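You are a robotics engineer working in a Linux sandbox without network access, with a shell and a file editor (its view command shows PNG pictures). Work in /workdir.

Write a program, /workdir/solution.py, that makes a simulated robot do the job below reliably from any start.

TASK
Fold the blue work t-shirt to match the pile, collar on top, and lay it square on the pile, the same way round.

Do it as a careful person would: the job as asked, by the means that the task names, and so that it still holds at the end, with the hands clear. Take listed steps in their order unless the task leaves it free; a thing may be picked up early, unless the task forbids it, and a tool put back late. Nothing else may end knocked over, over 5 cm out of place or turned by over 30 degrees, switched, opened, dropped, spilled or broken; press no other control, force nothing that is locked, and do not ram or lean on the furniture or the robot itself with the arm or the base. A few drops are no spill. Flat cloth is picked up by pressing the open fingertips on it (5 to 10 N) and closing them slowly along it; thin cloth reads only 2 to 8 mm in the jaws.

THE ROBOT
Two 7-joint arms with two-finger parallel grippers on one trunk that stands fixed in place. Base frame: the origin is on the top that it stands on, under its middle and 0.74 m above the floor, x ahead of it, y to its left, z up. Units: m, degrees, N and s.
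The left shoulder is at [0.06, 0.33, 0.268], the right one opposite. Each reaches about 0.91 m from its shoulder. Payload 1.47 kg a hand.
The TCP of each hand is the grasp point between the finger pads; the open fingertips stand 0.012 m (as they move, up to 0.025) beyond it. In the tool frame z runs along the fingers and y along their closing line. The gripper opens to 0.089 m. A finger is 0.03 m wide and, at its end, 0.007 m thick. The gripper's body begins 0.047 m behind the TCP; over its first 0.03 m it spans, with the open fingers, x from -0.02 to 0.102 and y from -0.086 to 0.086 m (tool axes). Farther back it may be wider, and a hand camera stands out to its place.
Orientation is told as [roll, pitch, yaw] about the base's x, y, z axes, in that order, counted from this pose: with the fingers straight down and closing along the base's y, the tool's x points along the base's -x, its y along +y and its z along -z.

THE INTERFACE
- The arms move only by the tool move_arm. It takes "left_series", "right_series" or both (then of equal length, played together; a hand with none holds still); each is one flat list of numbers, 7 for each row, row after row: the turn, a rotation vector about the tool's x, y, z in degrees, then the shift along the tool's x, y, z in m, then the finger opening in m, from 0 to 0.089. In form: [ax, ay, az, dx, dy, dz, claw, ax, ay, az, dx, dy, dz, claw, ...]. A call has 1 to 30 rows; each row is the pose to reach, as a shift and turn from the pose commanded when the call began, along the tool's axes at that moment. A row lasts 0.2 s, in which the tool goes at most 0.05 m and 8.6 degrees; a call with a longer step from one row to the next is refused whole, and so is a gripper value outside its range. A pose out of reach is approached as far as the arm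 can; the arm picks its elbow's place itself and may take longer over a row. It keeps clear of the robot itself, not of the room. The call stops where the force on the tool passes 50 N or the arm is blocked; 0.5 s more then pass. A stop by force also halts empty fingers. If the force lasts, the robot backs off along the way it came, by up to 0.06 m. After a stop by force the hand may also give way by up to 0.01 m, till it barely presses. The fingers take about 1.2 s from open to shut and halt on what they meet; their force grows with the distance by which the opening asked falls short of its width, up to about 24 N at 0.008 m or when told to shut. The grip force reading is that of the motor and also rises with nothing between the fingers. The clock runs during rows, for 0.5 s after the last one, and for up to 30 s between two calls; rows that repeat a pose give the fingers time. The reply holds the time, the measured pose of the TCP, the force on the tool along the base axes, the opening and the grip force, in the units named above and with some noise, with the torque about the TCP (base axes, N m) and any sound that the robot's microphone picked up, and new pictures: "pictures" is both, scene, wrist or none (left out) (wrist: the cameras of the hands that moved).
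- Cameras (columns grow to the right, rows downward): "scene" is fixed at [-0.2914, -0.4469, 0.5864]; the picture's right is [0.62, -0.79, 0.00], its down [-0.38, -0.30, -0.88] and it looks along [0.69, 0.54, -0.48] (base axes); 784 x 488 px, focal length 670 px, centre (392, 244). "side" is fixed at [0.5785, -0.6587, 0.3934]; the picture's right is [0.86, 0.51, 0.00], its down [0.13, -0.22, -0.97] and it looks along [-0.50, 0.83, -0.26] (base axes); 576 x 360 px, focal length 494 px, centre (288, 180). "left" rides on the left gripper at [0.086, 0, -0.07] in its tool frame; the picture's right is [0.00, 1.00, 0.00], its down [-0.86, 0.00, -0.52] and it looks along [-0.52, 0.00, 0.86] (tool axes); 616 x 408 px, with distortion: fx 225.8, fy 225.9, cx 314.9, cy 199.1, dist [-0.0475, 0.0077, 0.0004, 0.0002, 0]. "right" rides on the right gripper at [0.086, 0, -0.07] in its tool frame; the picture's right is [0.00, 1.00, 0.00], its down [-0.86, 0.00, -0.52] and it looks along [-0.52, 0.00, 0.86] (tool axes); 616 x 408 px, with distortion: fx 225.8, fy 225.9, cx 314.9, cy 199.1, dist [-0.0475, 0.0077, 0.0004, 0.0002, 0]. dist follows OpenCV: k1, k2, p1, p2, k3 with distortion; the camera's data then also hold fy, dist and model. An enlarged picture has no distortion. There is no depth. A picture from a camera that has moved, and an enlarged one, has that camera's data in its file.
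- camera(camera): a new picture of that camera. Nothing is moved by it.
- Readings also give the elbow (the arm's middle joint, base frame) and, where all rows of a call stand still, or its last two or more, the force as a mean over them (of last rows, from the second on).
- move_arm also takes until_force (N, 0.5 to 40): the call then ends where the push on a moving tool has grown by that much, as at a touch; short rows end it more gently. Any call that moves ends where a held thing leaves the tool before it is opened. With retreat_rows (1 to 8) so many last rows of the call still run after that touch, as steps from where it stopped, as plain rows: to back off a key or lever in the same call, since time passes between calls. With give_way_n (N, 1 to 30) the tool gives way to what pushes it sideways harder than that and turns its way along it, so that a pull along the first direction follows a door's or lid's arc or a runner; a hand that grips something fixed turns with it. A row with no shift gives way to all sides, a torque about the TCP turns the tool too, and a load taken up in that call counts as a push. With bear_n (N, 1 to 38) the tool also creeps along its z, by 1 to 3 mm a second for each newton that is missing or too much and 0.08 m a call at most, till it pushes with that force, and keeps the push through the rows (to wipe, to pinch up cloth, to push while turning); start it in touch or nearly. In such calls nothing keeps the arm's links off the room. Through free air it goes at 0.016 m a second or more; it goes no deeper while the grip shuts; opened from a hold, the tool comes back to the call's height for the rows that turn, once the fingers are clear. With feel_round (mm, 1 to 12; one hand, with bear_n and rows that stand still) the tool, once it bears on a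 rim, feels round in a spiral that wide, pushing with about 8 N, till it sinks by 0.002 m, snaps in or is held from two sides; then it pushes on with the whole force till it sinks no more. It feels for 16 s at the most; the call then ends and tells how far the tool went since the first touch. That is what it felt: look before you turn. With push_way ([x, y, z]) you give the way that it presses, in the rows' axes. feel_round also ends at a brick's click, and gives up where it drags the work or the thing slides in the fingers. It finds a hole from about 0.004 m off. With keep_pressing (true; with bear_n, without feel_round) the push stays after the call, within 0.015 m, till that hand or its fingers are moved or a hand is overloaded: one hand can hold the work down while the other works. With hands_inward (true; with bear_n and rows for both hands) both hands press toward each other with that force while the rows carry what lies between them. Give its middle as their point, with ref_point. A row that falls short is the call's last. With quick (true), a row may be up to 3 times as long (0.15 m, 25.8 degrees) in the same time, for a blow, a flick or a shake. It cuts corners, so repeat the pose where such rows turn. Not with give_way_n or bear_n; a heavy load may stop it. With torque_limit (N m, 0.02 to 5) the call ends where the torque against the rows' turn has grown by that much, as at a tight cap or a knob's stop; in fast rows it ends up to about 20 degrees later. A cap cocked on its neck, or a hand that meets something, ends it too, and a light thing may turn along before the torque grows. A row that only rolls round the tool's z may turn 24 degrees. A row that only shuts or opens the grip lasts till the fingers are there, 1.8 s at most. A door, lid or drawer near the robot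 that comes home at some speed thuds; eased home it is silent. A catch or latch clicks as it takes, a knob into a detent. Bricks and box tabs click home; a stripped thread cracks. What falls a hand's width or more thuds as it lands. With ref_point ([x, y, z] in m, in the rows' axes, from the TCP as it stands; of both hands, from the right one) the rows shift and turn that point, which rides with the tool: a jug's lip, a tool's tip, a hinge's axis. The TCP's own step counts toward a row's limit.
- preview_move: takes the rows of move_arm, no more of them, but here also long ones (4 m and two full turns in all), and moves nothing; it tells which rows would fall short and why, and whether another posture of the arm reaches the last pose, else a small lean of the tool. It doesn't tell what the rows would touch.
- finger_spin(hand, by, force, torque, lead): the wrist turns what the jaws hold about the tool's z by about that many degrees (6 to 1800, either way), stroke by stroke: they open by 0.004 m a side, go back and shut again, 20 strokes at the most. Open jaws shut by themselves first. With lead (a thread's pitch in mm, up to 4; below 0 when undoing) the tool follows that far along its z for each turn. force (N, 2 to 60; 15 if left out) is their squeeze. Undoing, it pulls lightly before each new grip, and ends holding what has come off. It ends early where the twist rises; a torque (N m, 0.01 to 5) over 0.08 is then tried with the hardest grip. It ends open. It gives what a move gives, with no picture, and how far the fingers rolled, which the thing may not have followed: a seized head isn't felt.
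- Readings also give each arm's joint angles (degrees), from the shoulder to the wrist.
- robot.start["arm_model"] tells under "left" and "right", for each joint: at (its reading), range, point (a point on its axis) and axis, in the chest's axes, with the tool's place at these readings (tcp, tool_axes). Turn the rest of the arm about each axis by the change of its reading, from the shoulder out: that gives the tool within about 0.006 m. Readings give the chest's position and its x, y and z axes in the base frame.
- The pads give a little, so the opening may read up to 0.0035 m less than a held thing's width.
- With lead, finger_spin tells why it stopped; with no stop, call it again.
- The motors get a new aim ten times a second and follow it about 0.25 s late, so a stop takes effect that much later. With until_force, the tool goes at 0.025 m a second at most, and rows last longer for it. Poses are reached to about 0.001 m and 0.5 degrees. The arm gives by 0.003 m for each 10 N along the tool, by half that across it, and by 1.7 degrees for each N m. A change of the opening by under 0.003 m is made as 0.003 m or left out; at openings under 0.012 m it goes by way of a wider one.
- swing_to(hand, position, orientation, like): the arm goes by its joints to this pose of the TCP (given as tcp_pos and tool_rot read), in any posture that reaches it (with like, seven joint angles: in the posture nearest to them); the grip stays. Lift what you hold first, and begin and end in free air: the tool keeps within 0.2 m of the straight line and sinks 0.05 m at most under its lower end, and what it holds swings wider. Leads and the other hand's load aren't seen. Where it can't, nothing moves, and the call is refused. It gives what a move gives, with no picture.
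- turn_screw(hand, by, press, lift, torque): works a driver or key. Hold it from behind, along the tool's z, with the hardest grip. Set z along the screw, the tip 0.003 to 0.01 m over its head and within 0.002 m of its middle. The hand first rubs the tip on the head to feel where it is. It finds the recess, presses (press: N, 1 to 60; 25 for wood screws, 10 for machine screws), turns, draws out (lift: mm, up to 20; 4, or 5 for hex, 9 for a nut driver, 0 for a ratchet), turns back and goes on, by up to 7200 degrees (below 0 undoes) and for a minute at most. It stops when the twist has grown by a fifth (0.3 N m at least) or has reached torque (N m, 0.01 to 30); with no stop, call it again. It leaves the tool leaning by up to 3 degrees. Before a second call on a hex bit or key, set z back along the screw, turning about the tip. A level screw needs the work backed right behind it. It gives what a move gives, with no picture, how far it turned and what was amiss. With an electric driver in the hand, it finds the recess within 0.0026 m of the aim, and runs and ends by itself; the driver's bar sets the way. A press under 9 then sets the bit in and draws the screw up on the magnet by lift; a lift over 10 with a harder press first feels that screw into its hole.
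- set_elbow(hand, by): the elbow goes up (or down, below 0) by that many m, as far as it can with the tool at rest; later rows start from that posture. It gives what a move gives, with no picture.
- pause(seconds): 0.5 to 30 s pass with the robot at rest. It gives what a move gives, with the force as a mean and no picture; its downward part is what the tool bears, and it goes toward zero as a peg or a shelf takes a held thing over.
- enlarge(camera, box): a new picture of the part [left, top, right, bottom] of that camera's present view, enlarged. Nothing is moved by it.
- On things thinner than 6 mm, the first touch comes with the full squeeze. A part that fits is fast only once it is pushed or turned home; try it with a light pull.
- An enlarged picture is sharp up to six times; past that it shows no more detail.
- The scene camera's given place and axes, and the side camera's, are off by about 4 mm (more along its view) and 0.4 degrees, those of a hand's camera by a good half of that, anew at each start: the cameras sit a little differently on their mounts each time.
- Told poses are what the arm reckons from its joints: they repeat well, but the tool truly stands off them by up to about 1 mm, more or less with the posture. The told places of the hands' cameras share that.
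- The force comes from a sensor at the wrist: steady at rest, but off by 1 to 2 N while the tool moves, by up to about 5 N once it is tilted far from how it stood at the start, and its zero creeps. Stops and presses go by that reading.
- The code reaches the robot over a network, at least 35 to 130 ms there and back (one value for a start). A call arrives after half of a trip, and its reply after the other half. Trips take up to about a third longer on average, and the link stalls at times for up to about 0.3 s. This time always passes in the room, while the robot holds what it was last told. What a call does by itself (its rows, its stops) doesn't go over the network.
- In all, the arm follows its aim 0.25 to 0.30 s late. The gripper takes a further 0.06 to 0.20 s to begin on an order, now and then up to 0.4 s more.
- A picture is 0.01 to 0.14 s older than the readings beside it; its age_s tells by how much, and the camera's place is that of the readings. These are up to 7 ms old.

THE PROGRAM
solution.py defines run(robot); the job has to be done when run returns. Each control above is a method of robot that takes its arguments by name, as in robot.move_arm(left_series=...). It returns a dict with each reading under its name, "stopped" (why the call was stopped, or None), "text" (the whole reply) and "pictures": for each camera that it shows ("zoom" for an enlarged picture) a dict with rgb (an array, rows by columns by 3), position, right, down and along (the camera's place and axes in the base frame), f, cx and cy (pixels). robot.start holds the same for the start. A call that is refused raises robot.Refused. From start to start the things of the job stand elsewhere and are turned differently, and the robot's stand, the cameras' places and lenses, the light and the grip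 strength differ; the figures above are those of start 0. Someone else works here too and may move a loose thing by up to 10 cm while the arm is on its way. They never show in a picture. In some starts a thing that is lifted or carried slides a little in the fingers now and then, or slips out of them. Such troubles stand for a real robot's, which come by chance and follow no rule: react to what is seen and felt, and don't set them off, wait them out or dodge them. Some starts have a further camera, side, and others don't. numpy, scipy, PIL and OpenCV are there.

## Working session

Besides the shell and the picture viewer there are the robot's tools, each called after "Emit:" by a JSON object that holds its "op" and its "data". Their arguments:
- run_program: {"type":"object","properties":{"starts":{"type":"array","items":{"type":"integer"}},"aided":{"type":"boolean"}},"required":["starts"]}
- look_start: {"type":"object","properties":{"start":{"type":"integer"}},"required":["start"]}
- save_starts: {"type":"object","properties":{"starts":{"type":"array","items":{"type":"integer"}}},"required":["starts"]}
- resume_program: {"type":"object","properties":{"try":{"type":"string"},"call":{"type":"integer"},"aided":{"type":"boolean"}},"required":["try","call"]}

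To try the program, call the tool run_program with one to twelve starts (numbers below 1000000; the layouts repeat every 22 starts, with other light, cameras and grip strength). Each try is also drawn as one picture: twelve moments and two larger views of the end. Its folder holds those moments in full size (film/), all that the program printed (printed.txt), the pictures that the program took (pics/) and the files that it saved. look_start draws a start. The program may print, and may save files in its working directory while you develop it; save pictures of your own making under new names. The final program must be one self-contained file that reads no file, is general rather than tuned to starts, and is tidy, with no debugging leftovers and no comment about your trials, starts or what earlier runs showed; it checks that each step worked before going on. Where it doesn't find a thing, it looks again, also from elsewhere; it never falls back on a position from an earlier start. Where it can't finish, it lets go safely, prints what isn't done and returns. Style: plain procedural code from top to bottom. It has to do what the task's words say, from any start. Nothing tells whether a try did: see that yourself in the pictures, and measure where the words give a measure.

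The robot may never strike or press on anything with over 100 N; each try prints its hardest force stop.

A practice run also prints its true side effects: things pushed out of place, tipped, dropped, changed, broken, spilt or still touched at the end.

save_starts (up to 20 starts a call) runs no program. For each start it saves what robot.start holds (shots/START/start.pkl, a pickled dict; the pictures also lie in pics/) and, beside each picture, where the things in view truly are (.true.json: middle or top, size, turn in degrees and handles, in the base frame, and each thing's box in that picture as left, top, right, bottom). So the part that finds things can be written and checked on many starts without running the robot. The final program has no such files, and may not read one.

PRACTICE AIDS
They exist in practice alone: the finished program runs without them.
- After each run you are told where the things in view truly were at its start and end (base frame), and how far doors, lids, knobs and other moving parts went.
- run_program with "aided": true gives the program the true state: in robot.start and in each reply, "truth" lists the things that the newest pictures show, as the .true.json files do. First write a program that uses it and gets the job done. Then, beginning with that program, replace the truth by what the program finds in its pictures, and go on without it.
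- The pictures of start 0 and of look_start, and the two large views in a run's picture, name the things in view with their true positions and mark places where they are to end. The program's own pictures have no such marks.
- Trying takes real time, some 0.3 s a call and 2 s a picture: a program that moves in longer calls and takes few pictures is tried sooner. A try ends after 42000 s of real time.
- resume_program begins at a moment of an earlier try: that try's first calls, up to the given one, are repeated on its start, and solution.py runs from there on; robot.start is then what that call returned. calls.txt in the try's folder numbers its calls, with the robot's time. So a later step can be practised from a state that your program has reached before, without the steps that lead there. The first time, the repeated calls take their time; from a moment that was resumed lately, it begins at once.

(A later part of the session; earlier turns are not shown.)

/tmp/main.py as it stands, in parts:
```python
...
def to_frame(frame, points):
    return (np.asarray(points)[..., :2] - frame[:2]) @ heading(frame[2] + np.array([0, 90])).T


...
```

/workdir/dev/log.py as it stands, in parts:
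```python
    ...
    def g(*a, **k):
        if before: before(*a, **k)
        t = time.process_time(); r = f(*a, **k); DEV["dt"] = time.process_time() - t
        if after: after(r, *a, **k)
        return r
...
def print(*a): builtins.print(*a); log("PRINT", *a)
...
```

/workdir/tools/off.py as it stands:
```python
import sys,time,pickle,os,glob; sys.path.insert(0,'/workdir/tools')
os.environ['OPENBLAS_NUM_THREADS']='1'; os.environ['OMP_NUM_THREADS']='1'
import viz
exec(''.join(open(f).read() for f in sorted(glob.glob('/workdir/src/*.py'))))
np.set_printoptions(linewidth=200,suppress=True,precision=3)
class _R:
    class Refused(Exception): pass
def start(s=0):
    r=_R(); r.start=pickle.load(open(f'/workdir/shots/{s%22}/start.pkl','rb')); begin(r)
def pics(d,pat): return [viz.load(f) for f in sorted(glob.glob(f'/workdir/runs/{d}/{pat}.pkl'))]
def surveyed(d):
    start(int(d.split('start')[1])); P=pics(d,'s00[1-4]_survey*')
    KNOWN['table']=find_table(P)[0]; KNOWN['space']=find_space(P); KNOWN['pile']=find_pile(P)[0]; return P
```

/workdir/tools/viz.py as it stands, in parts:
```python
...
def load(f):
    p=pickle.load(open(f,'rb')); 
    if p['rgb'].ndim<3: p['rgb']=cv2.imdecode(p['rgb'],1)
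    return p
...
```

View /workdir/view/a.jpg

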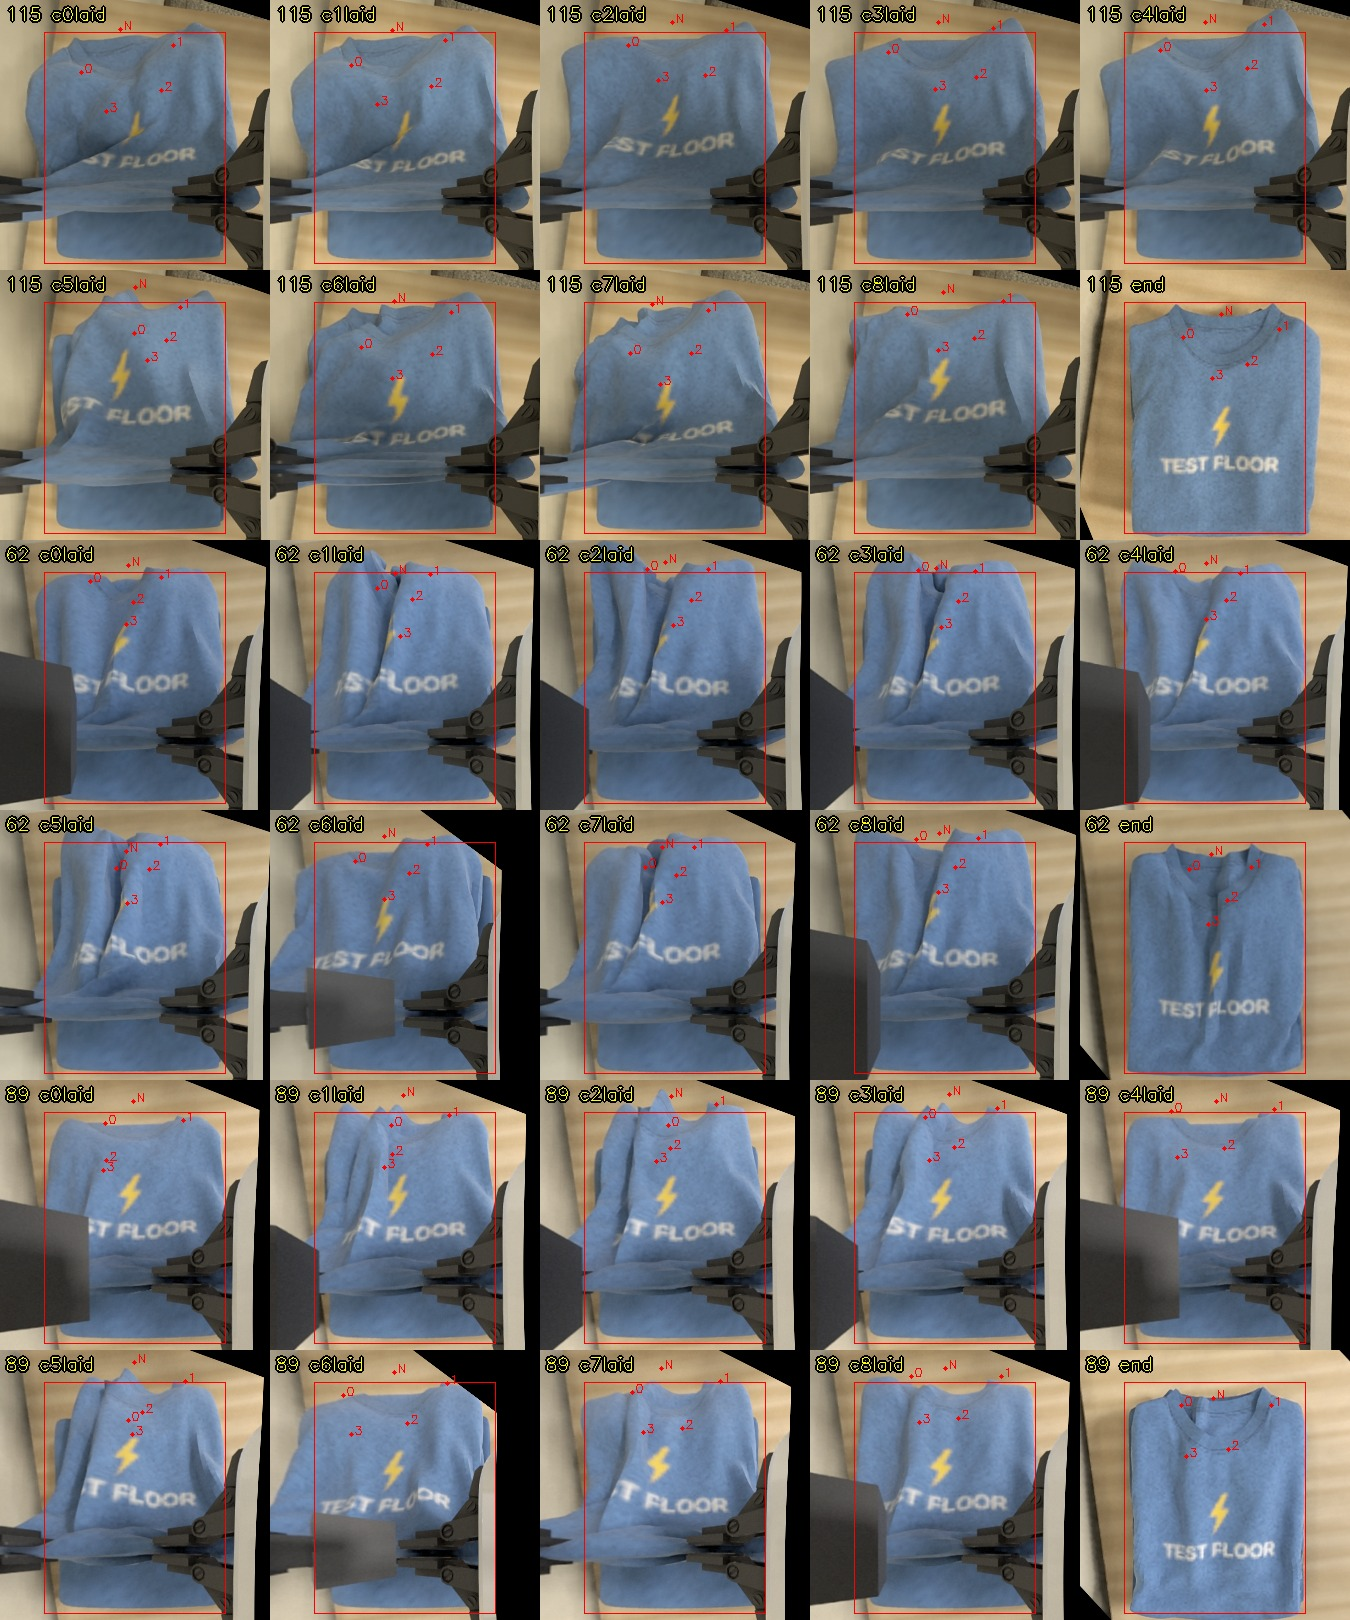

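```bash
cd /workdir && python3 tools/cups.py 032_start134,032_start94,032_start91 1; python3 tools/hangs.py 032_start89,032_start62 'hang' 300 5 2>&1 | tail -3; cat tools/hangs.py
```

```text
# crops of the fixed cameras' snaps over the pile: hangs.py RUNS PATTERN [size] [cols] [radius]
exec(open('/workdir/tools/off.py').read())
ims=[]; S=int(sys.argv[3]) if len(sys.argv)>3 else 300; R=float(sys.argv[5]) if len(sys.argv)>5 else .27
for d in sorted(sum([glob.glob('runs/'+p) for p in sys.argv[1].split(',')],[])):
    for f in sorted(glob.glob(d+'/s*.pkl')):
        if not re.search(sys.argv[2],f): continue
        p=viz.load(f); t=[t for t in p['truth'] or [] if t['name'].startswith('blue')]
        c=np.array(t[0]['centre']) if t else np.array([*from_frame(p['known']['pile'],(.1,0)),.2])
        u,v=viz.project(p,c); h=p['f']*R/((c-p['position'])@p['along']); H,W=p['rgb'].shape[:2]
        if not(-h/2<u<W+h/2 and 0<v<H): continue
        M=np.array([[S/2/h,0,S/2-u*S/2/h],[0,S/2/h,S/2-v*S/2/h]]); im=np.uint8(255*(cv2.warpAffine(p['rgb'],M,(S,S),flags=cv2.INTER_CUBIC)/255)**.7).copy()
        for k,Q in enumerate(t[0]['own_corners']+[t[0]['neck']] if t else []):
            q=np.int32(M@[*viz.project(p,np.array(Q)),1]); cv2.circle(im,q,2,(255,0,0),-1); cv2.putText(im,'0123N'[k],q+[3,0],0,.4,(255,0,0),1)
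        ims.append(viz.label(im,d[5:].replace('_start',' ')+' '+' '.join(f[:-4].split('_')[-2:])))
viz.tile(ims,int(sys.argv[4]) if len(sys.argv)>4 else 6,'view/c.jpg')
```

View /workdir/view/a.jpg

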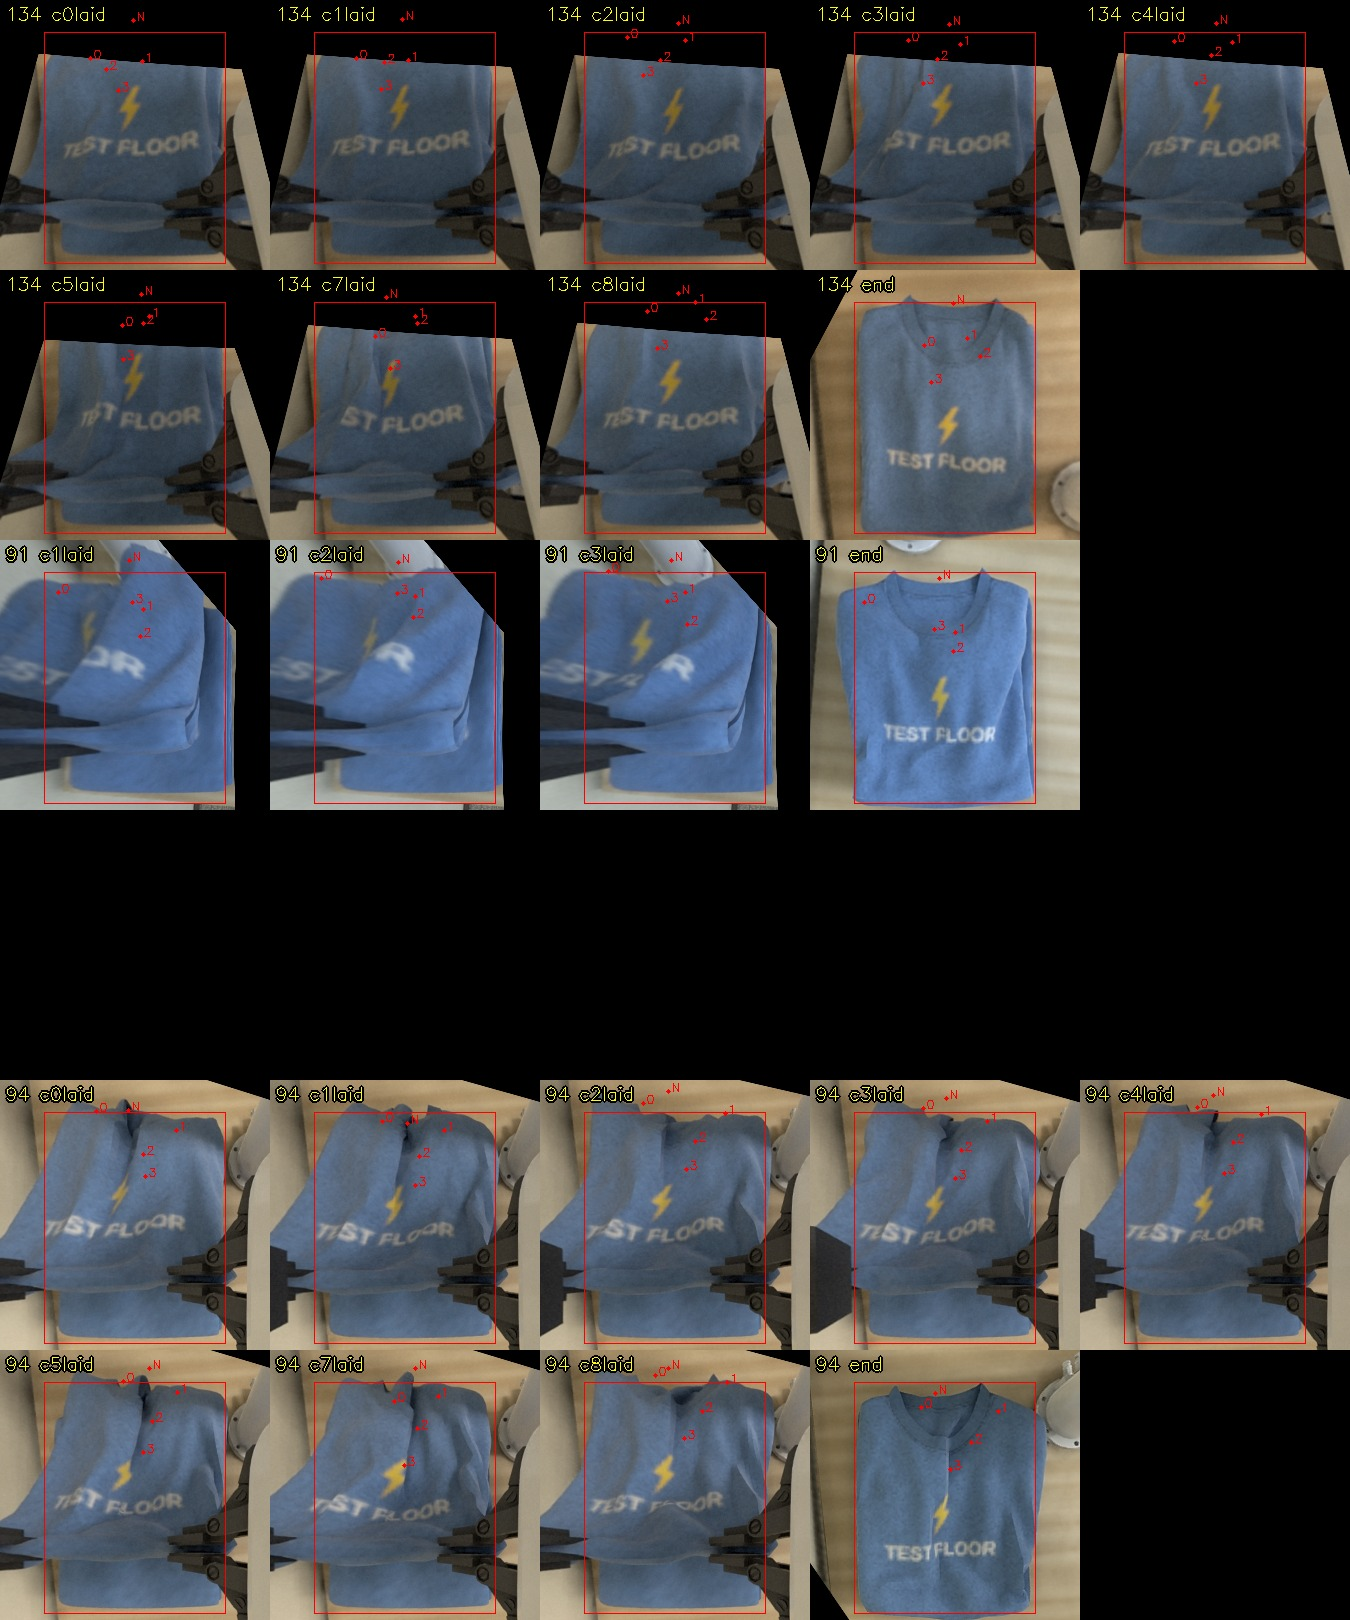

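```bash
cd /workdir && python3 tools/hangs.py '032*' 'lay_on_pile_z4' 360 4 2>&1 | tail -3; python3 tools/packs.py '032*' 440 1 1; python3 tools/p4.py '032*' | grep -v z2; for d in runs/032*; do grep -A14 '== lay_on' $d/log.txt | grep -E 'pinched'; grep taut $d/log.txt | tail -1; done
```

```text
runs/032_start115 pile [  0.546  -0.46  234.   ] measured off [-0.001 -0.001] -0.7
   z41_scene      N [177  10 103] C [148  -3 274] hem [153  74 122] [145 -37 100]
   check_pile_rig N [160 -13  61] C [-16 -12  74] hem [125  46  77] [ 136 -104   69]
   corners [-173  128] [-173 -142] [ 129 -159] [143 131] top 0.099
runs/032_start134 pile [ 0.225  0.575 -5.   ] measured off [0.001 0.004] -0.5
   z41_scene      N [175  -4  92] C [177  18 274] hem [171  79 127] [128  -3 126]
   check_pile_lef N [178 -12  61] C [-14  -1  75] hem [113  35  60] [123 -32  63]
   corners [-160 -132] [ 146 -141] [167 126] [-173  124] top 0.102
runs/032_start62 pile [  0.578  -0.443 218.   ] measured off [ 0.002 -0.001] -0.4
   z42_scene      N [192   7  96] C [176  10 269] hem [148  46 110] [169  -8 106]
   check_pile_rig N [163   4  60] C [-13   0  75] hem [141  39  63] [142 -59  63]
   corners [-162 -132] [ 151 -125] [148 128] [-170  137] top 0.109
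runs/032_start89 pile [  0.596  -0.427 217.   ] measured off [-0.001 -0.001] 0.1
   z42_scene      N [236   6 107] C [172   6 272] hem [148  27 105] [166 -31  98]
   check_pile_rig N [153   1  60] C [-21  -5  74] hem [142  51  63] [142 -89  63]
   corners [-169 -130] [ 145 -132] [143 123] [-167  126] top 0.1
runs/032_start91 pile [  0.362  -0.247 185.   ] measured off [-0.003  0.   ] -0.4
   z41_scene      N [176  17  95] C [171  12 271] hem [158  98 103] [137 -19 132]
   check_pile_rig N [167   7  61] C [-18  14  75] hem [130 124  66] [ 84 -16  62]
   corners [-165  141] [-166 -132] [ 149 -130] [145 164] top 0.103
runs/032_start94 pile [  0.192  -0.576 174.   ] measured off [-0.002  0.002] -0.2
   z41_scene      N [150  20 102] C [171   4 270] hem [178  55 105] [168 -40 111]
   check_pile_rig N [161  16  60] C [-18  -1  74] hem [139  39  63] [132 -82  64]
   corners [-162 -122] [ 126 -156] [143 134] [-173  125] top 0.106
[98 298]  pinched [0.333 0.036 0.014] [0.43  0.128 0.006] [6.8 7.9]
[101 310]  taut 0.140 -> 0.158 lean [88. 22.] w [5.9 7.3] dF [2.2 2.3]
[110 297]  pinched [0.472 0.108 0.005] [0.361 0.112 0.014] [7.7 8. ]
[113 308]  taut 0.116 -> 0.135 lean [ 7. 83.] w [7.2 7.2] dF [2.4 2.2]
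[98 288]  pinched [0.403 0.001 0.015] [ 0.312 -0.058  0.005] [6.4 7. ]
[101 299]  taut 0.118 -> 0.139 lean [79.  4.] w [6.1 6.7] dF [1.3 1.5]
[100 303]  pinched [ 0.368 -0.022  0.014] [ 0.278 -0.078  0.006] [7.2 8. ]
[103 314]  taut 0.116 -> 0.135 lean [73.  4.] w [6.5 6.8] dF [1.8 1. ]
[94 283]  pinched [0.303 0.299 0.005] [0.415 0.261 0.009] [7.2 6.3]
[97 295]  taut 0.118 -> 0.137 lean [28.  8.] w [6.9 6. ] dF [2.1 2.1]
[98 286]  pinched [ 0.427 -0.129  0.013] [ 0.295 -0.124  0.005] [8.  6.7]
[101 296]  taut 0.138 -> 0.159 lean [48. 10.] w [6.5 6.5] dF [0.6 0.3]
```

View /workdir/view/c.jpg

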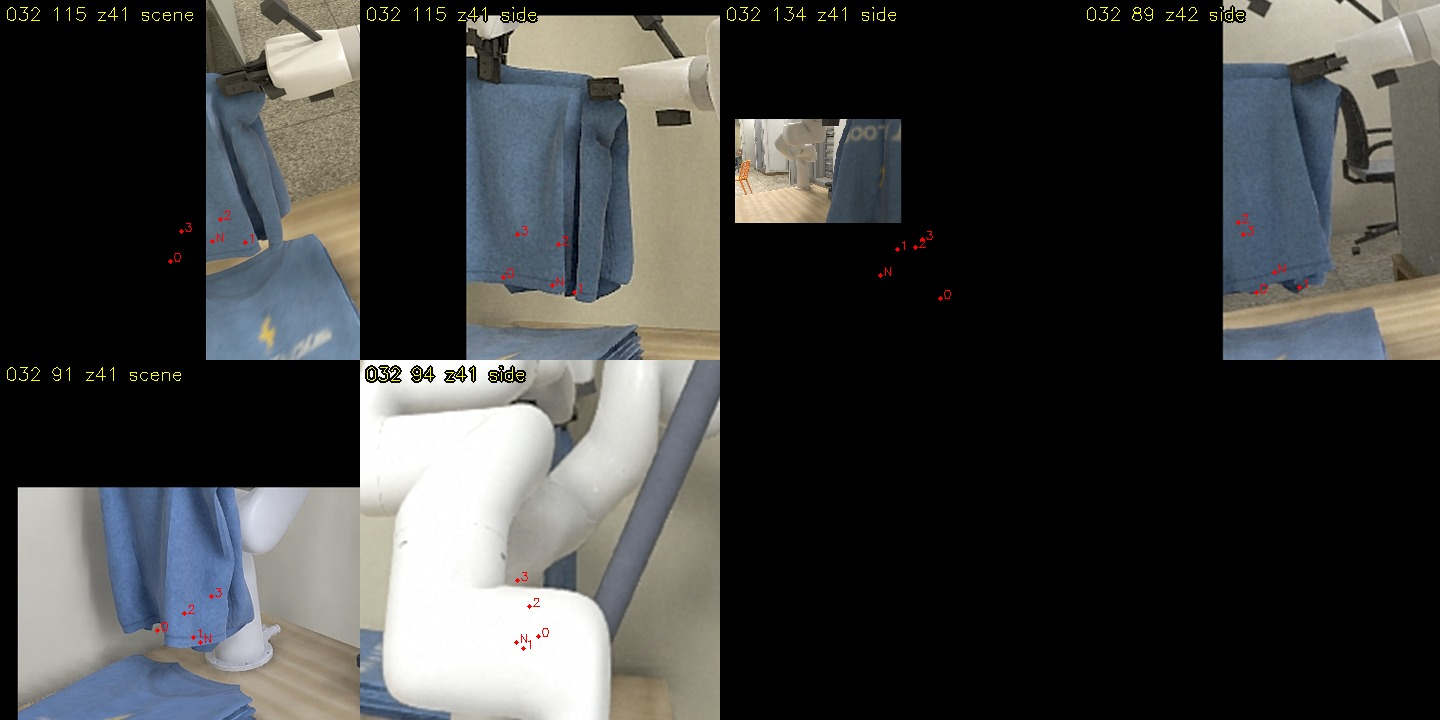

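View /workdir/view/a.jpg

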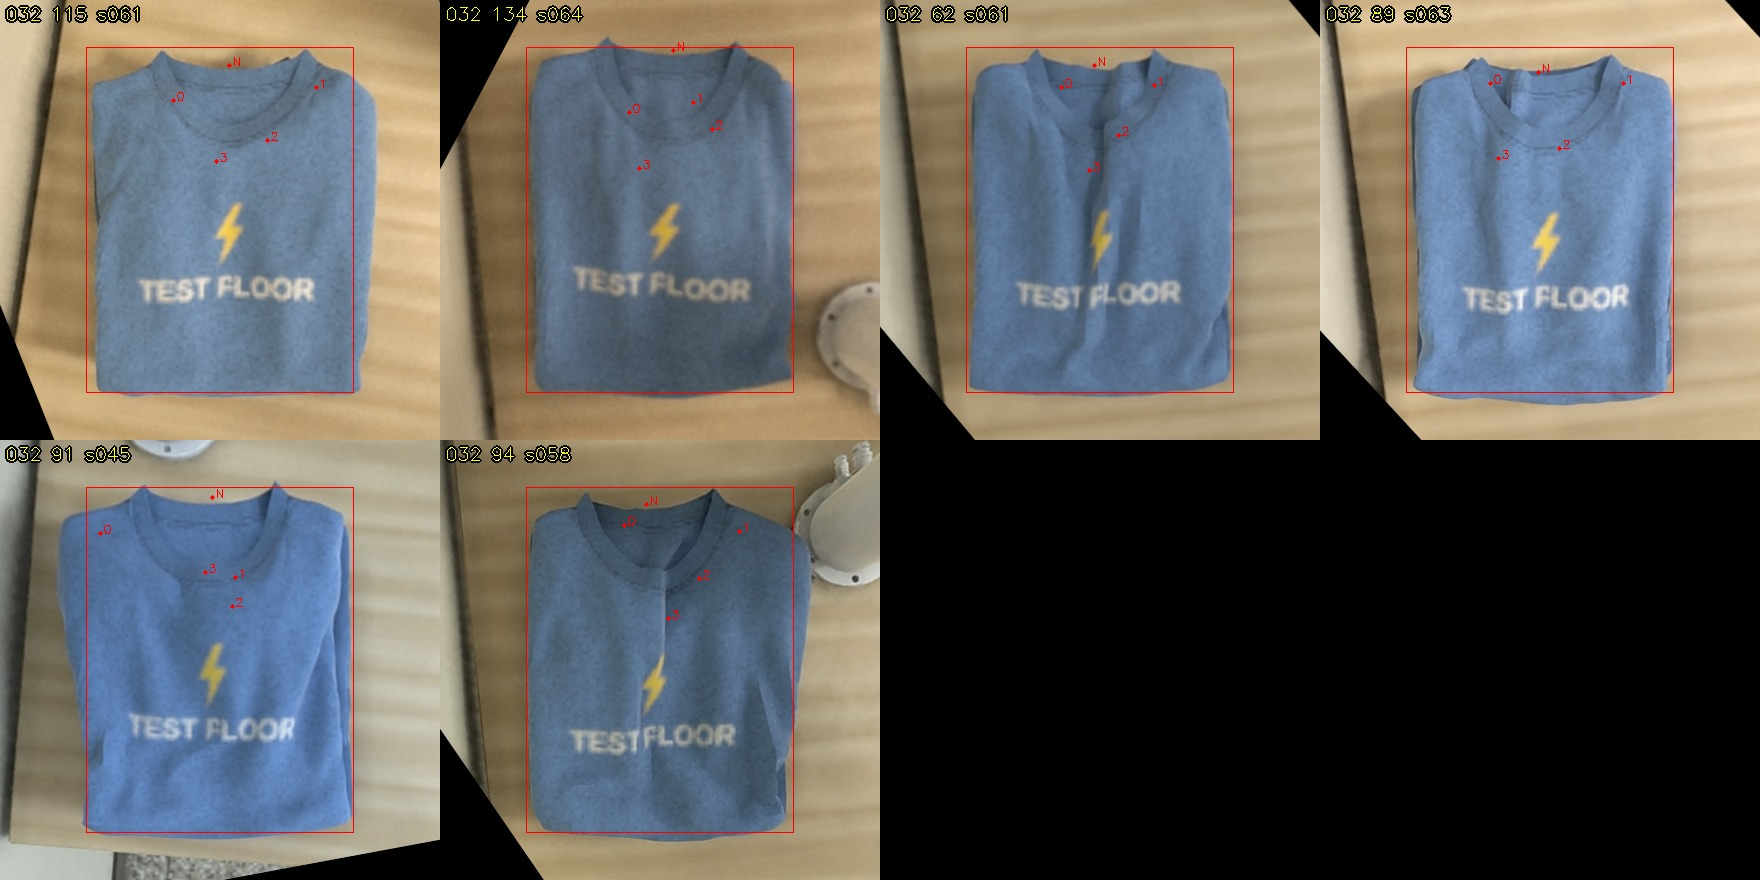

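```bash
cd /workdir && cat > tools/cupn.py <<'E'
# truth at each in-hand landing
exec(open('/workdir/tools/off.py').read())
for d in sorted(sum([glob.glob('runs/'+p) for p in sys.argv[1].split(',')],[])):
    print(d); seen=set(); line=''
    for f in sorted(glob.glob(d+'/s*_c[0-9]*.pkl')):
        p=pickle.load(open(f,'rb')); F=p['known']['pile']; tag=f.split('_')[-2]
        for t in p['truth'] or []:
            if t['name'].startswith('blue') and tag not in seen:
                seen.add(tag); g=lambda q:np.round(to_frame(F,np.array(q))*1000).astype(int)
                C=sorted(sorted(map(g,t['corners']),key=lambda c:-c[0])[:2],key=lambda c:-c[1]); Y=[g(c)[1] for c in t['corners']]
                if 'hang' in tag: line=f"  {tag[:2]} hang N {g(t['neck'])} C {g(t['centre'])[1]} y {max(Y)} {min(Y)}".ljust(44)
                else: print(line,'| N',g(t['neck']),'C',g(t['centre'])[1],'sh',*C,'w',C[0][1]-C[1][1],'mid',(C[0][1]+C[1][1])//2,'hem',g(t['own_corners'][0]),g(t['own_corners'][1]))
E
python3 tools/cupn.py '032*'; python3 - <<'E'
import pickle,glob
p=pickle.load(open(glob.glob('/workdir/runs/032_start89/s*check_pile_rightT.pkl')[0],'rb'))
for t in p['truth']: print(t)
p=pickle.load(open(glob.glob('/workdir/runs/032_start89/s*lay_on_pile_rightT.pkl')[0],'rb'))
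print([t for t in p['truth'] if t['name'].startswith('fold')][0])
E
```

```text
runs/032_start115
  c0 hang N [185  20] C 1 y 142 -145         | N [185  22] C 1 sh [139 150] [ 180 -114] w 264 mid 18 hem [117  83] [159 -60]
  c1 hang N [180  22] C 3 y 144 -139         | N [183  20] C 2 sh [149 151] [ 178 -118] w 269 mid 16 hem [128  83] [167 -63]
  c2 hang N [199  17] C 0 y 140 -141         | N [196   4] C -1 sh [174 150] [ 203 -113] w 263 mid 18 hem [159  73] [182 -80]
  c3 hang N [190  20] C 1 y 148 -140         | N [195  10] C 0 sh [163 145] [ 201 -109] w 254 mid 18 hem [149  88] [186 -75]
  c4 hang N [208  27] C 0 y 145 -146         | N [194  14] C -1 sh [156 146] [ 190 -122] w 268 mid 12 hem [152  85] [192 -77]
  c5 hang N [208  20] C -7 y 136 -149        | N [203   0] C -20 sh [200  50] [ 200 -114] w 164 mid -32 hem [131   0] [172 -71]
  c6 hang N [197  25] C -3 y 143 -148        | N [181  16] C -2 sh [137 137] [ 176 -122] w 259 mid 7 hem [109  67] [164 -72]
  c7 hang N [214  50] C 5 y 146 -148         | N [176  36] C 2 sh [121 142] [ 182 -103] w 245 mid 19 hem [100  70] [167 -52]
  c8 hang N [216  23] C -6 y 130 -146        | N [195   2] C -9 sh [171 135] [ 190 -135] w 270 mid 0 hem [161  58] [180 -91]
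runs/032_start134
  c0 hang N [194   0] C 14 y 125 -118        | N [199   2] C 1 sh [197 118] [ 201 -116] w 234 mid 1 hem [139  69] [135 -11]
  c1 hang N [215   6] C 20 y 138 -111        | N [200   4] C 2 sh [203 125] [ 205 -112] w 237 mid 6 hem [139  76] [135  -6]
  c2 hang N [285  16] C 22 y 134 -101        | N [194  -5] C 4 sh [204 129] [ 204 -121] w 250 mid 4 hem [172  74] [167 -17]
  c3 hang N [191   2] C 15 y 132 -114        | N [192  -8] C 0 sh [199 122] [ 201 -120] w 242 mid 1 hem [165  57] [161 -25]
  c4 hang N [201  11] C 15 y 142 -112        | N [195  -2] C 1 sh [196 128] [ 200 -117] w 245 mid 5 hem [165  63] [163 -27]
  c5 hang N [221   6] C 7 y 110 -111         | N [191 -11] C -4 sh [209 102] [ 201 -113] w 215 mid -6 hem [143  19] [158 -23]
  c7 hang N [188  40] C 20 y 127 -111        | N [187  28] C 4 sh [188 134] [ 195 -103] w 237 mid 15 hem [126  45] [158 -16]
  c8 hang N [243   5] C 9 y 129 -112         | N [193  -5] C -1 sh [201 131] [ 204 -119] w 250 mid 6 hem [165  43] [179 -32]
runs/032_start62
  c0 hang N [197  19] C 14 y 125 -103        | N [190  11] C 5 sh [198 126] [ 204 -109] w 235 mid 8 hem [165  69] [171 -42]
  c1 hang N [181  11] C 10 y 126 -107        | N [178  15] C 1 sh [210  94] [ 190 -110] w 204 mid -8 hem [155  42] [176 -40]
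  c2 hang N [219   8] C 8 y 131 -94          | N [196  15] C 0 sh [203 110] [ 203 -120] w 230 mid -5 hem [185  43] [184 -52]
  c3 hang N [152  12] C 9 y 130 -105         | N [186  14] C -1 sh [208  96] [ 210 -103] w 199 mid -4 hem [182  42] [181 -47]
  c4 hang N [157  24] C 13 y 129 -104        | N [194  14] C 5 sh [198 133] [ 205 -109] w 242 mid 12 hem [181  61] [177 -40]
  c5 hang N [162   1] C 3 y 131 -102         | N [165  13] C -3 sh [201 102] [201 -93] w 195 mid 4 hem [140  29] [176 -39]
  c6 hang N [186  26] C 17 y 133 -97         | N [189  31] C 17 sh [181 145] [202 -95] w 240 mid 25 hem [150  77] [176 -35]
  c7 hang N [169  26] C 20 y 123 -99         | N [172  19] C 9 sh [190 127] [201 -84] w 211 mid 21 hem [140  46] [172 -31]
  c8 hang N [227   7] C 11 y 122 -92         | N [194   9] C 1 sh [190 134] [ 208 -111] w 245 mid 11 hem [185  45] [185 -53]
runs/032_start89
  c0 hang N [227  11] C 9 y 121 -100         | N [196   3] C -1 sh [193 119] [ 188 -118] w 237 mid 0 hem [162  46] [166 -75]
  c1 hang N [231  13] C 7 y 125 -119         | N [206   3] C -6 sh [198  88] [ 194 -113] w 201 mid -13 hem [159  21] [174 -70]
  c2 hang N [269  18] C 5 y 122 -117         | N [205   6] C -6 sh [196  83] [ 206 -106] w 189 mid -12 hem [159  10] [191 -65]
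  c3 hang N [203  20] C 4 y 121 -120         | N [208  -7] C -10 sh [198  86] [ 197 -123] w 209 mid -19 hem [171  31] [186 -82]
  c4 hang N [191  13] C 8 y 128 -112         | N [197  -3] C -2 sh [188 127] [ 196 -126] w 253 mid 0 hem [182  68] [185 -92]
  c5 hang N [241  29] C 0 y 121 -101         | N [211   0] C -12 sh [202  71] [ 195 -114] w 185 mid -22 hem [121  11] [180 -78]
  c6 hang N [207  23] C 13 y 143 -98         | N [195  16] C 11 sh [168 148] [ 191 -107] w 255 mid 20 hem [160  95] [177 -66]
  c7 hang N [254  33] C 15 y 122 -119        | N [201  21] C 1 sh [168 137] [ 189 -110] w 247 mid 13 hem [163  67] [181 -71]
  c8 hang N [274  18] C 9 y 124 -97          | N [202   0] C -5 sh [193 123] [ 189 -133] w 256 mid -5 hem [189  52] [188 -88]
runs/032_start91
  c1 hang N [192  33] C 22 y 154 -124        | N [198   9] C 17 sh [182 160] [215 -93] w 253 mid 33 hem [148 119] [121 -13]
  c2 hang N [201  21] C 22 y 162 -126        | N [195  10] C 15 sh [194 164] [ 205 -124] w 288 mid 20 hem [170 131] [142 -17]
  c3 hang N [150  12] C 19 y 155 -126        | N [198   6] C 10 sh [196 156] [ 202 -128] w 284 mid 14 hem [181 104] [148 -17]
runs/032_start94
  c0 hang N [165  11] C 0 y 112 -128         | N [182  10] C -8 sh [206 100] [ 200 -133] w 233 mid -17 hem [181  59] [151 -64]
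  c1 hang N [199  18] C -3 y 119 -131        | N [163  -4] C -9 sh [206  87] [ 190 -126] w 213 mid -20 hem [166  36] [152 -61]
  c2 hang N [243  19] C -3 y 121 -129        | N [212  10] C -7 sh [200 121] [ 192 -148] w 269 mid -14 hem [193  50] [178 -79]
  c3 hang N [176  24] C -3 y 120 -133        | N [202  -3] C -9 sh [205 101] [ 189 -133] w 234 mid -16 hem [185  34] [166 -66]
  c4 hang N [191  12] C -1 y 112 -128        | N [206   2] C -7 sh [207 101] [ 189 -143] w 244 mid -21 hem [188  28] [176 -73]
  c5 hang N [216  -6] C -2 y 111 -127        | N [201 -22] C -11 sh [205  97] [ 169 -146] w 243 mid -25 hem [181  17] [164 -66]
  c7 hang N [237  -6] C 3 y 108 -128         | N [201 -16] C -2 sh [195 104] [ 184 -119] w 223 mid -8 hem [150  17] [157 -52]
  c8 hang N [280 -13] C -5 y 112 -128        | N [202   9] C -8 sh [197 123] [ 176 -160] w 283 mid -19 hem [190  30] [179 -82]
{'name': 'blue work t-shirt', 'centre': [0.61, -0.41, 0.074], 'corners': [[0.653, -0.221, 0.076], [0.401, -0.409, 0.067], [0.556, -0.611, 0.075], [0.805, -0.427, 0.088]], 'top_z': 0.1, 'own_corners': [[0.513, -0.553, 0.063], [0.429, -0.442, 0.063], [0.524, -0.454, 0.08], [0.571, -0.499, 0.079]], 'lies_open': 0.26, 'neck': [0.474, -0.52, 0.06]}Traceback (most recent call last):
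  File "<stdin>", line 5, in <module>
IndexError: list index out of range
```

```bash
cd /workdir && cat tools/flare.py tools/leans.py; python3 tools/leans.py 2>&1 | tail -50
```

```text
# flare of the pack's shoulders against the strip's half widths and the pinch
exec(open('/workdir/tools/off.py').read())
def raw(p,U,h):
    r=np.concatenate([U,np.full(U.shape[:-1]+(1,),h)],-1)-p['position']; d=r@p['along']
    return cv2.remap(p['rgb'],np.float32(p['cx']+p['f']*(r@p['right'])/d-.5),np.float32(p['cy']+p.get('fy',p['f'])*(r@p['down'])/d-.5),cv2.INTER_LINEAR)
num=lambda s:np.array(re.findall(r'-?\d+\.?\d*',s),float)
for d in sorted(sum([glob.glob('runs/'+a) for a in sys.argv[1].split(',')],[])):
    fs=sorted(glob.glob(d+'/s*lay_on_pile_*T.pkl')); pr=[(f,g) for f,g in zip(fs,fs[1:]) if 'leftT' in f and 'rightT' in g]
    zs=sorted(glob.glob(d+'/s*pack*zoom.pkl'))[:4]
    if not pr or not zs: continue
    P=list(map(viz.load,pr[0])); KNOWN.update(P[0]['known']); c=find_shirt(P,.008); F=find_print(P,depth_in(c)>.02,.012)
    if F is None: continue
    L=open(d+'/log.txt').read()
    m=re.search(r'== lay_on_pile.*?pinched([^\n]*)',L,re.S); v=num(m.group(1)); pin=to_frame(F,v[:6].reshape(2,3))
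    h=num((['0 '*6]+re.findall(r'  at ([^\n]*?) err',L[:L.index('== lay_on_pile')]))[-1]).reshape(2,3); held=np.sign(to_frame(F,h)[:,1].mean())
    Z=[viz.load(f) for f in zs]; pile=Z[0]['known']['pile']; Z.sort(key=lambda p:np.linalg.norm(p['position'][:2]-pile[:2])); z=Z[0]
    T=lambda h:(lambda im:(im[...,2]-im[...,0])/(im[...,2]+im[...,0]+20))(raw(z,GRID,h)*1.)
    _bm=blue_map; blue_map=lambda pictures,places,height:looked_up(T(height),places)
    G=find_print([z],outside(pile,FOLDED,GRID)<-.02,.085); blue_map=_bm
    if G is None: continue
    pk=ndimage.binary_fill_holes(T(.07)>BLUE); tr=[t for t in z['truth'] or [] if t['name'].startswith('blue')]
    st=[t for p in P for t in p['truth'] or [] if t['name'].startswith('blue')]
    n0=to_frame(F,st[0]['neck']) if st else np.zeros(2); n1=to_frame(G,tr[0]['neck']) if tr else np.zeros(2)
    for sg in (1,-1):
        e=[sg*to_frame(F,edge_along(c,from_frame(F,(a,0)),F[2]+90*sg))[1] for a in (-.36,-.112,.05,.16)]; k=np.argmax(sg*pin[:,1])
        g=[sg*to_frame(G,edge_along(pk,from_frame(G,(a,0)),G[2]+90*sg))[1] for a in (-.06,.05,.16)]
        cuffs=''
        if st and tr:
            j=2+np.argmin([sg*to_frame(F,q)[1] for q in st[0]['own_corners'][2:]]); j=2 if sg<0 else 3
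            hm=0 if sg>0 else 1
            cuffs='cuff %s -> %s hem %d -> %d'%(np.int32(1000*to_frame(F,st[0]['own_corners'][j])*[1,sg]),np.int32(1000*to_frame(G,tr[0]['own_corners'][j])*[1,sg]),1000*sg*to_frame(F,st[0]['own_corners'][hm])[1],1000*sg*to_frame(G,tr[0]['own_corners'][hm])[1])
        print(d[5:].replace('start','') if sg>0 else ' '*6,'held' if sg==held else 'laid','wall' if sg>0 else 'far ',np.int32(np.round(np.array(e)*1000)),'p %3d w %.1f'%(1000*sg*pin[k,1],v[6+k]),'pack',np.int32(np.round(np.array(g)*1000)),'flare %3d'%(1000*(g[2]-sg*n1[1]-e[3]+sg*n0[1])),cuffs)
exec(open('/workdir/tools/off.py').read())
num=lambda s:np.array(re.findall(r'-?\d+\.?\d*',s),float)
FL={}
for l in open('/tmp/flare.txt'):
    if l[0]=='0': name=l.split()[0]; l=l[len(name):]
    FL.setdefault(name,[]).append(np.r_[('held' in l)*1,('far' in l)*1,num(l)])
rows=[]
for name,two in FL.items():
    d='runs/'+name.replace('_','_start'); L=open(d+'/log.txt').read(); L=L[L.index('== lay_on_pile'):]
    if len(two[0])<18 or ' taut ' not in L: continue
    a,b=L.split(' taut ')[:2]; hang=num(re.findall(r'  at ([^\n]*?) err',a)[-1]).reshape(2,3); t=num(b.split('\n')[0]); pin=num(re.search(r'pinched([^\n]*)',a).group(1))[:6].reshape(2,3)
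    P=[pickle.load(open(sorted(glob.glob(d+f'/s*lay_on_pile_{h}.pkl'))[-1],'rb')) for h in HANDS]; F=P[0]['known']['pile']; far=int(F[1]>0); out0=[]
    for i,p in enumerate(P):
        z=.86*np.array(p['along'])-.52*np.array(p['down']); o=heading(bearing(pin[i]-pin[1-i])); out0.append(np.degrees(np.arctan2(-z[:2]@o,-z[2])))
    sn=(t[0]-np.linalg.norm(hang[0]-hang[1]))/.014-np.sin(np.radians(t[2+far])); est=np.degrees(np.arcsin(np.clip(sn,-1,1)))
    out1={far:t[2+far],1-far:np.sign(est)*min(t[3-far],abs(est)+3)}
    T=[x for f in sorted(glob.glob(d+'/s*check*')+glob.glob(d+'/s*square*')) for x in pickle.load(open(f,'rb'))['truth'] or [] if x['name'].startswith('blue')]
    N=1000*to_frame(F,T[0]['neck'])[1]
    for r,i in zip(two,(1-far,far)): rows.append((name,np.r_[r,out0[i],out1[i],N]))
    print(name.ljust(8),*['%s out %3d->%3d (%+3d) p %2d w %3d k2 %3d flare %3d hem %3d |'%('held' if r[0] else 'laid',r[18],r[19],r[19]-r[18],r[6],r[3],r[10],r[11],r[17]) for _,r in rows[-2:]],'N %d'%N)
pickle.dump(rows,open('/tmp/rows.pk','wb'))
022_22   held out   1->  8 ( +6) p 87 w 129 k2 142 flare   6 hem  43 | laid out  34-> 51 (+16) p 74 w 132 k2 161 flare  23 hem  71 | N 0
022_25   held out   4->  5 ( +0) p 63 w 114 k2 127 flare  30 hem  32 | laid out -13-> 16 (+29) p 111 w 156 k2 170 flare   0 hem  85 | N -23
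022_27   held out   1-> -5 ( -6) p 79 w 120 k2 149 flare  26 hem  65 | laid out  45-> 89 (+43) p 80 w 141 k2 176 flare  28 hem  82 | N 12
022_29   held out   5->-19 (-24) p 85 w 124 k2 114 flare  31 hem  87 | laid out  32-> 87 (+54) p 76 w 137 k2 183 flare   2 hem 117 | N -1
022_50   laid out  -1->  6 ( +7) p 84 w 136 k2 161 flare   2 hem  47 | held out  38-> 48 ( +9) p 76 w 127 k2 134 flare  27 hem -33 | N 17
022_60   held out  -2-> -6 ( -3) p 78 w 113 k2 156 flare  32 hem  79 | laid out  28-> 42 (+13) p 88 w 135 k2 134 flare   0 hem  68 | N 0
023_23   laid out  -4->-18 (-13) p 71 w 132 k2 158 flare  -2 hem  87 | held out  34-> 66 (+31) p 72 w 117 k2 135 flare  50 hem -41 | N 52
023_24   laid out  -3->-10 ( -6) p 74 w 133 k2 133 flare  25 hem  55 | held out  48-> 69 (+20) p 65 w 128 k2 171 flare  19 hem 119 | N 33
023_30   held out   9-> -7 (-16) p 59 w 120 k2 150 flare  25 hem  81 | laid out   0-> 27 (+27) p 87 w 139 k2 143 flare   6 hem   9 | N 7
023_37   held out  -2->-13 (-10) p 56 w 113 k2 119 flare  16 hem -43 | laid out  46-> 65 (+18) p 76 w 137 k2 189 flare  43 hem  22 | N 13
023_39   held out   2->-17 (-19) p 70 w 129 k2 149 flare   3 hem  -7 | laid out  32-> 88 (+55) p 76 w 142 k2 181 flare  50 hem -32 | N 0
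024_24   held out   2->-15 (-17) p 83 w 136 k2 172 flare  33 hem  92 | laid out  38-> 70 (+31) p 69 w 128 k2 139 flare   7 hem  36 | N -32
024_25   held out   5-> -7 (-12) p 77 w 136 k2 166 flare  22 hem 184 | laid out  -2-> 20 (+22) p 81 w 137 k2 129 flare   4 hem   2 | N -7
024_29   laid out  -4->-13 ( -8) p 76 w 129 k2 156 flare  14 hem  72 | held out  41-> 88 (+46) p 75 w 132 k2 167 flare  33 hem  76 | N -5
024_32   laid out  24-> -5 (-30) p 69 w 131 k2 148 flare  14 hem 107 | held out  20-> 62 (+41) p 79 w 134 k2 184 flare  43 hem 132 | N 32
024_37   held out   0->-15 (-15) p 82 w 135 k2 176 flare  11 hem 128 | laid out  46-> 60 (+13) p 63 w 133 k2 131 flare   6 hem  23 | N -8
025_33   held out  -5->-22 (-16) p 78 w 125 k2 162 flare  36 hem  97 | laid out  46-> 61 (+14) p 66 w 130 k2 148 flare  29 hem  59 | N -10
025_35   held out   4-> -8 (-13) p 69 w 120 k2 162 flare  37 hem 154 | laid out  -1-> 17 (+18) p 87 w 133 k2 128 flare  10 hem  24 | N 2
025_38   held out   2-> 10 ( +7) p 68 w 118 k2  99 flare -20 hem  39 | laid out  38-> 77 (+38) p 77 w 139 k2 140 flare  16 hem  54 | N 29
025_43   laid out  -2->-18 (-15) p 74 w 130 k2 179 flare  41 hem 120 | held out  46-> 64 (+17) p 71 w 136 k2 143 flare  27 hem  69 | N 11
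025_44   laid out  -4-> -4 ( +0) p 76 w 129 k2 136 flare  14 hem  28 | held out  46-> 60 (+13) p 68 w 132 k2 153 flare  24 hem  75 | N 3
025_61   laid out   0-> -7 ( -7) p 78 w 130 k2 172 flare  41 hem 134 | held out  44-> 90 (+45) p 75 w 129 k2 130 flare  13 hem  58 | N -6
027_40   held out   0->  4 ( +4) p 46 w 126 k2 146 flare  15 hem  82 | laid out  43-> 82 (+38) p 54 w 131 k2 120 flare   9 hem  13 | N -6
027_47   held out  21->  7 (-14) p 28 w 116 k2 137 flare  20 hem  78 | laid out   5-> 28 (+22) p 70 w 147 k2 139 flare  13 hem   0 | N 6
027_49   held out   7-> -7 (-14) p 50 w 131 k2 137 flare  31 hem 131 | laid out  23-> 88 (+64) p 82 w 123 k2 128 flare -10 hem  20 | N -14
027_54   held out  18-> 17 ( -1) p 45 w 126 k2 144 flare  35 hem  85 | laid out  48-> 84 (+35) p 39 w 129 k2 129 flare  -7 hem  32 | N -12
027_59   held out   0-> -7 ( -8) p 45 w 125 k2 131 flare  34 hem  62 | laid out  44-> 65 (+20) p 44 w 131 k2 146 flare  12 hem  71 | N 5
027_68   laid out   0-> -6 ( -5) p 51 w 121 k2 140 flare  56 hem  57 | held out  49-> 81 (+31) p 38 w 114 k2 144 flare   0 hem  22 | N -36
028_66   laid out  -5->  8 (+13) p 56 w 136 k2 130 flare  -8 hem  77 | held out  49-> 59 ( +9) p 58 w 127 k2 157 flare  36 hem  60 | N 15
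028_71   laid out  -2->-14 (-12) p 50 w 121 k2 124 flare  17 hem  49 | held out  48-> 90 (+41) p 84 w 120 k2 173 flare  43 hem 131 | N -3
028_83   laid out  -3-> -7 ( -3) p 47 w 121 k2 109 flare   3 hem  69 | held out  49-> 83 (+33) p 83 w 125 k2 169 flare  37 hem 116 | N -6
028_90   laid out  -2-> -4 ( -1) p 58 w 132 k2 122 flare  12 hem  48 | held out  50-> 81 (+30) p 33 w 113 k2 125 flare  -2 hem  55 | N -15
029_103  held out  -2-> -9 ( -6) p 57 w 122 k2 138 flare  27 hem  84 | laid out  42-> 63 (+20) p 48 w 133 k2 149 flare  14 hem  86 | N -2
029_105  held out  -2-> -9 ( -6) p 65 w 136 k2 121 flare  15 hem  56 | laid out  49-> 87 (+37) p 63 w 129 k2 156 flare   4 hem  57 | N -6
029_51   held out   3->-14 (-17) p 64 w 129 k2 134 flare  22 hem  43 | laid out  44-> 85 (+40) p 66 w 123 k2 150 flare   7 hem  42 | N -7
029_88   held out   2->  9 ( +7) p 52 w 123 k2 149 flare  33 hem  55 | laid out  39-> 52 (+12) p 75 w 138 k2 154 flare  14 hem  73 | N -17
029_93   held out   4->-10 (-14) p 58 w 126 k2 144 flare  17 hem  58 | laid out  46-> 86 (+39) p 66 w 127 k2 139 flare  20 hem  28 | N -4
031_34   held out  -3-> -3 ( +0) p 72 w 132 k2 171 flare  44 hem  98 | laid out  44-> 59 (+14) p 55 w 135 k2 128 flare -12 hem  48 | N -2
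031_36   held out  11->  4 ( -7) p 53 w 122 k2 164 flare  43 hem 131 | laid out   0-> 23 (+22) p 81 w 147 k2 135 flare  -3 hem  17 | N -3
031_41   laid out   3-> -7 (-10) p 76 w 137 k2 136 flare   4 hem 109 | held out  49-> 84 (+34) p 49 w 131 k2 122 flare   4 hem  46 | N 7
031_42   laid out  12-> 11 ( -1) p 72 w 141 k2 170 flare  22 hem 124 | held out   2-> 27 (+24) p 64 w 126 k2 116 flare   5 hem  37 | N -9
031_74   held out  11->  9 ( -2) p 58 w 123 k2 168 flare  39 hem 131 | laid out   0-> 29 (+28) p 80 w 142 k2 133 flare   0 hem   4 | N 12
031_76   laid out   2-> 20 (+18) p 68 w 134 k2 142 flare   3 hem  40 | held out  43-> 53 ( +9) p 56 w 139 k2 172 flare  32 hem 102 | N 0
```

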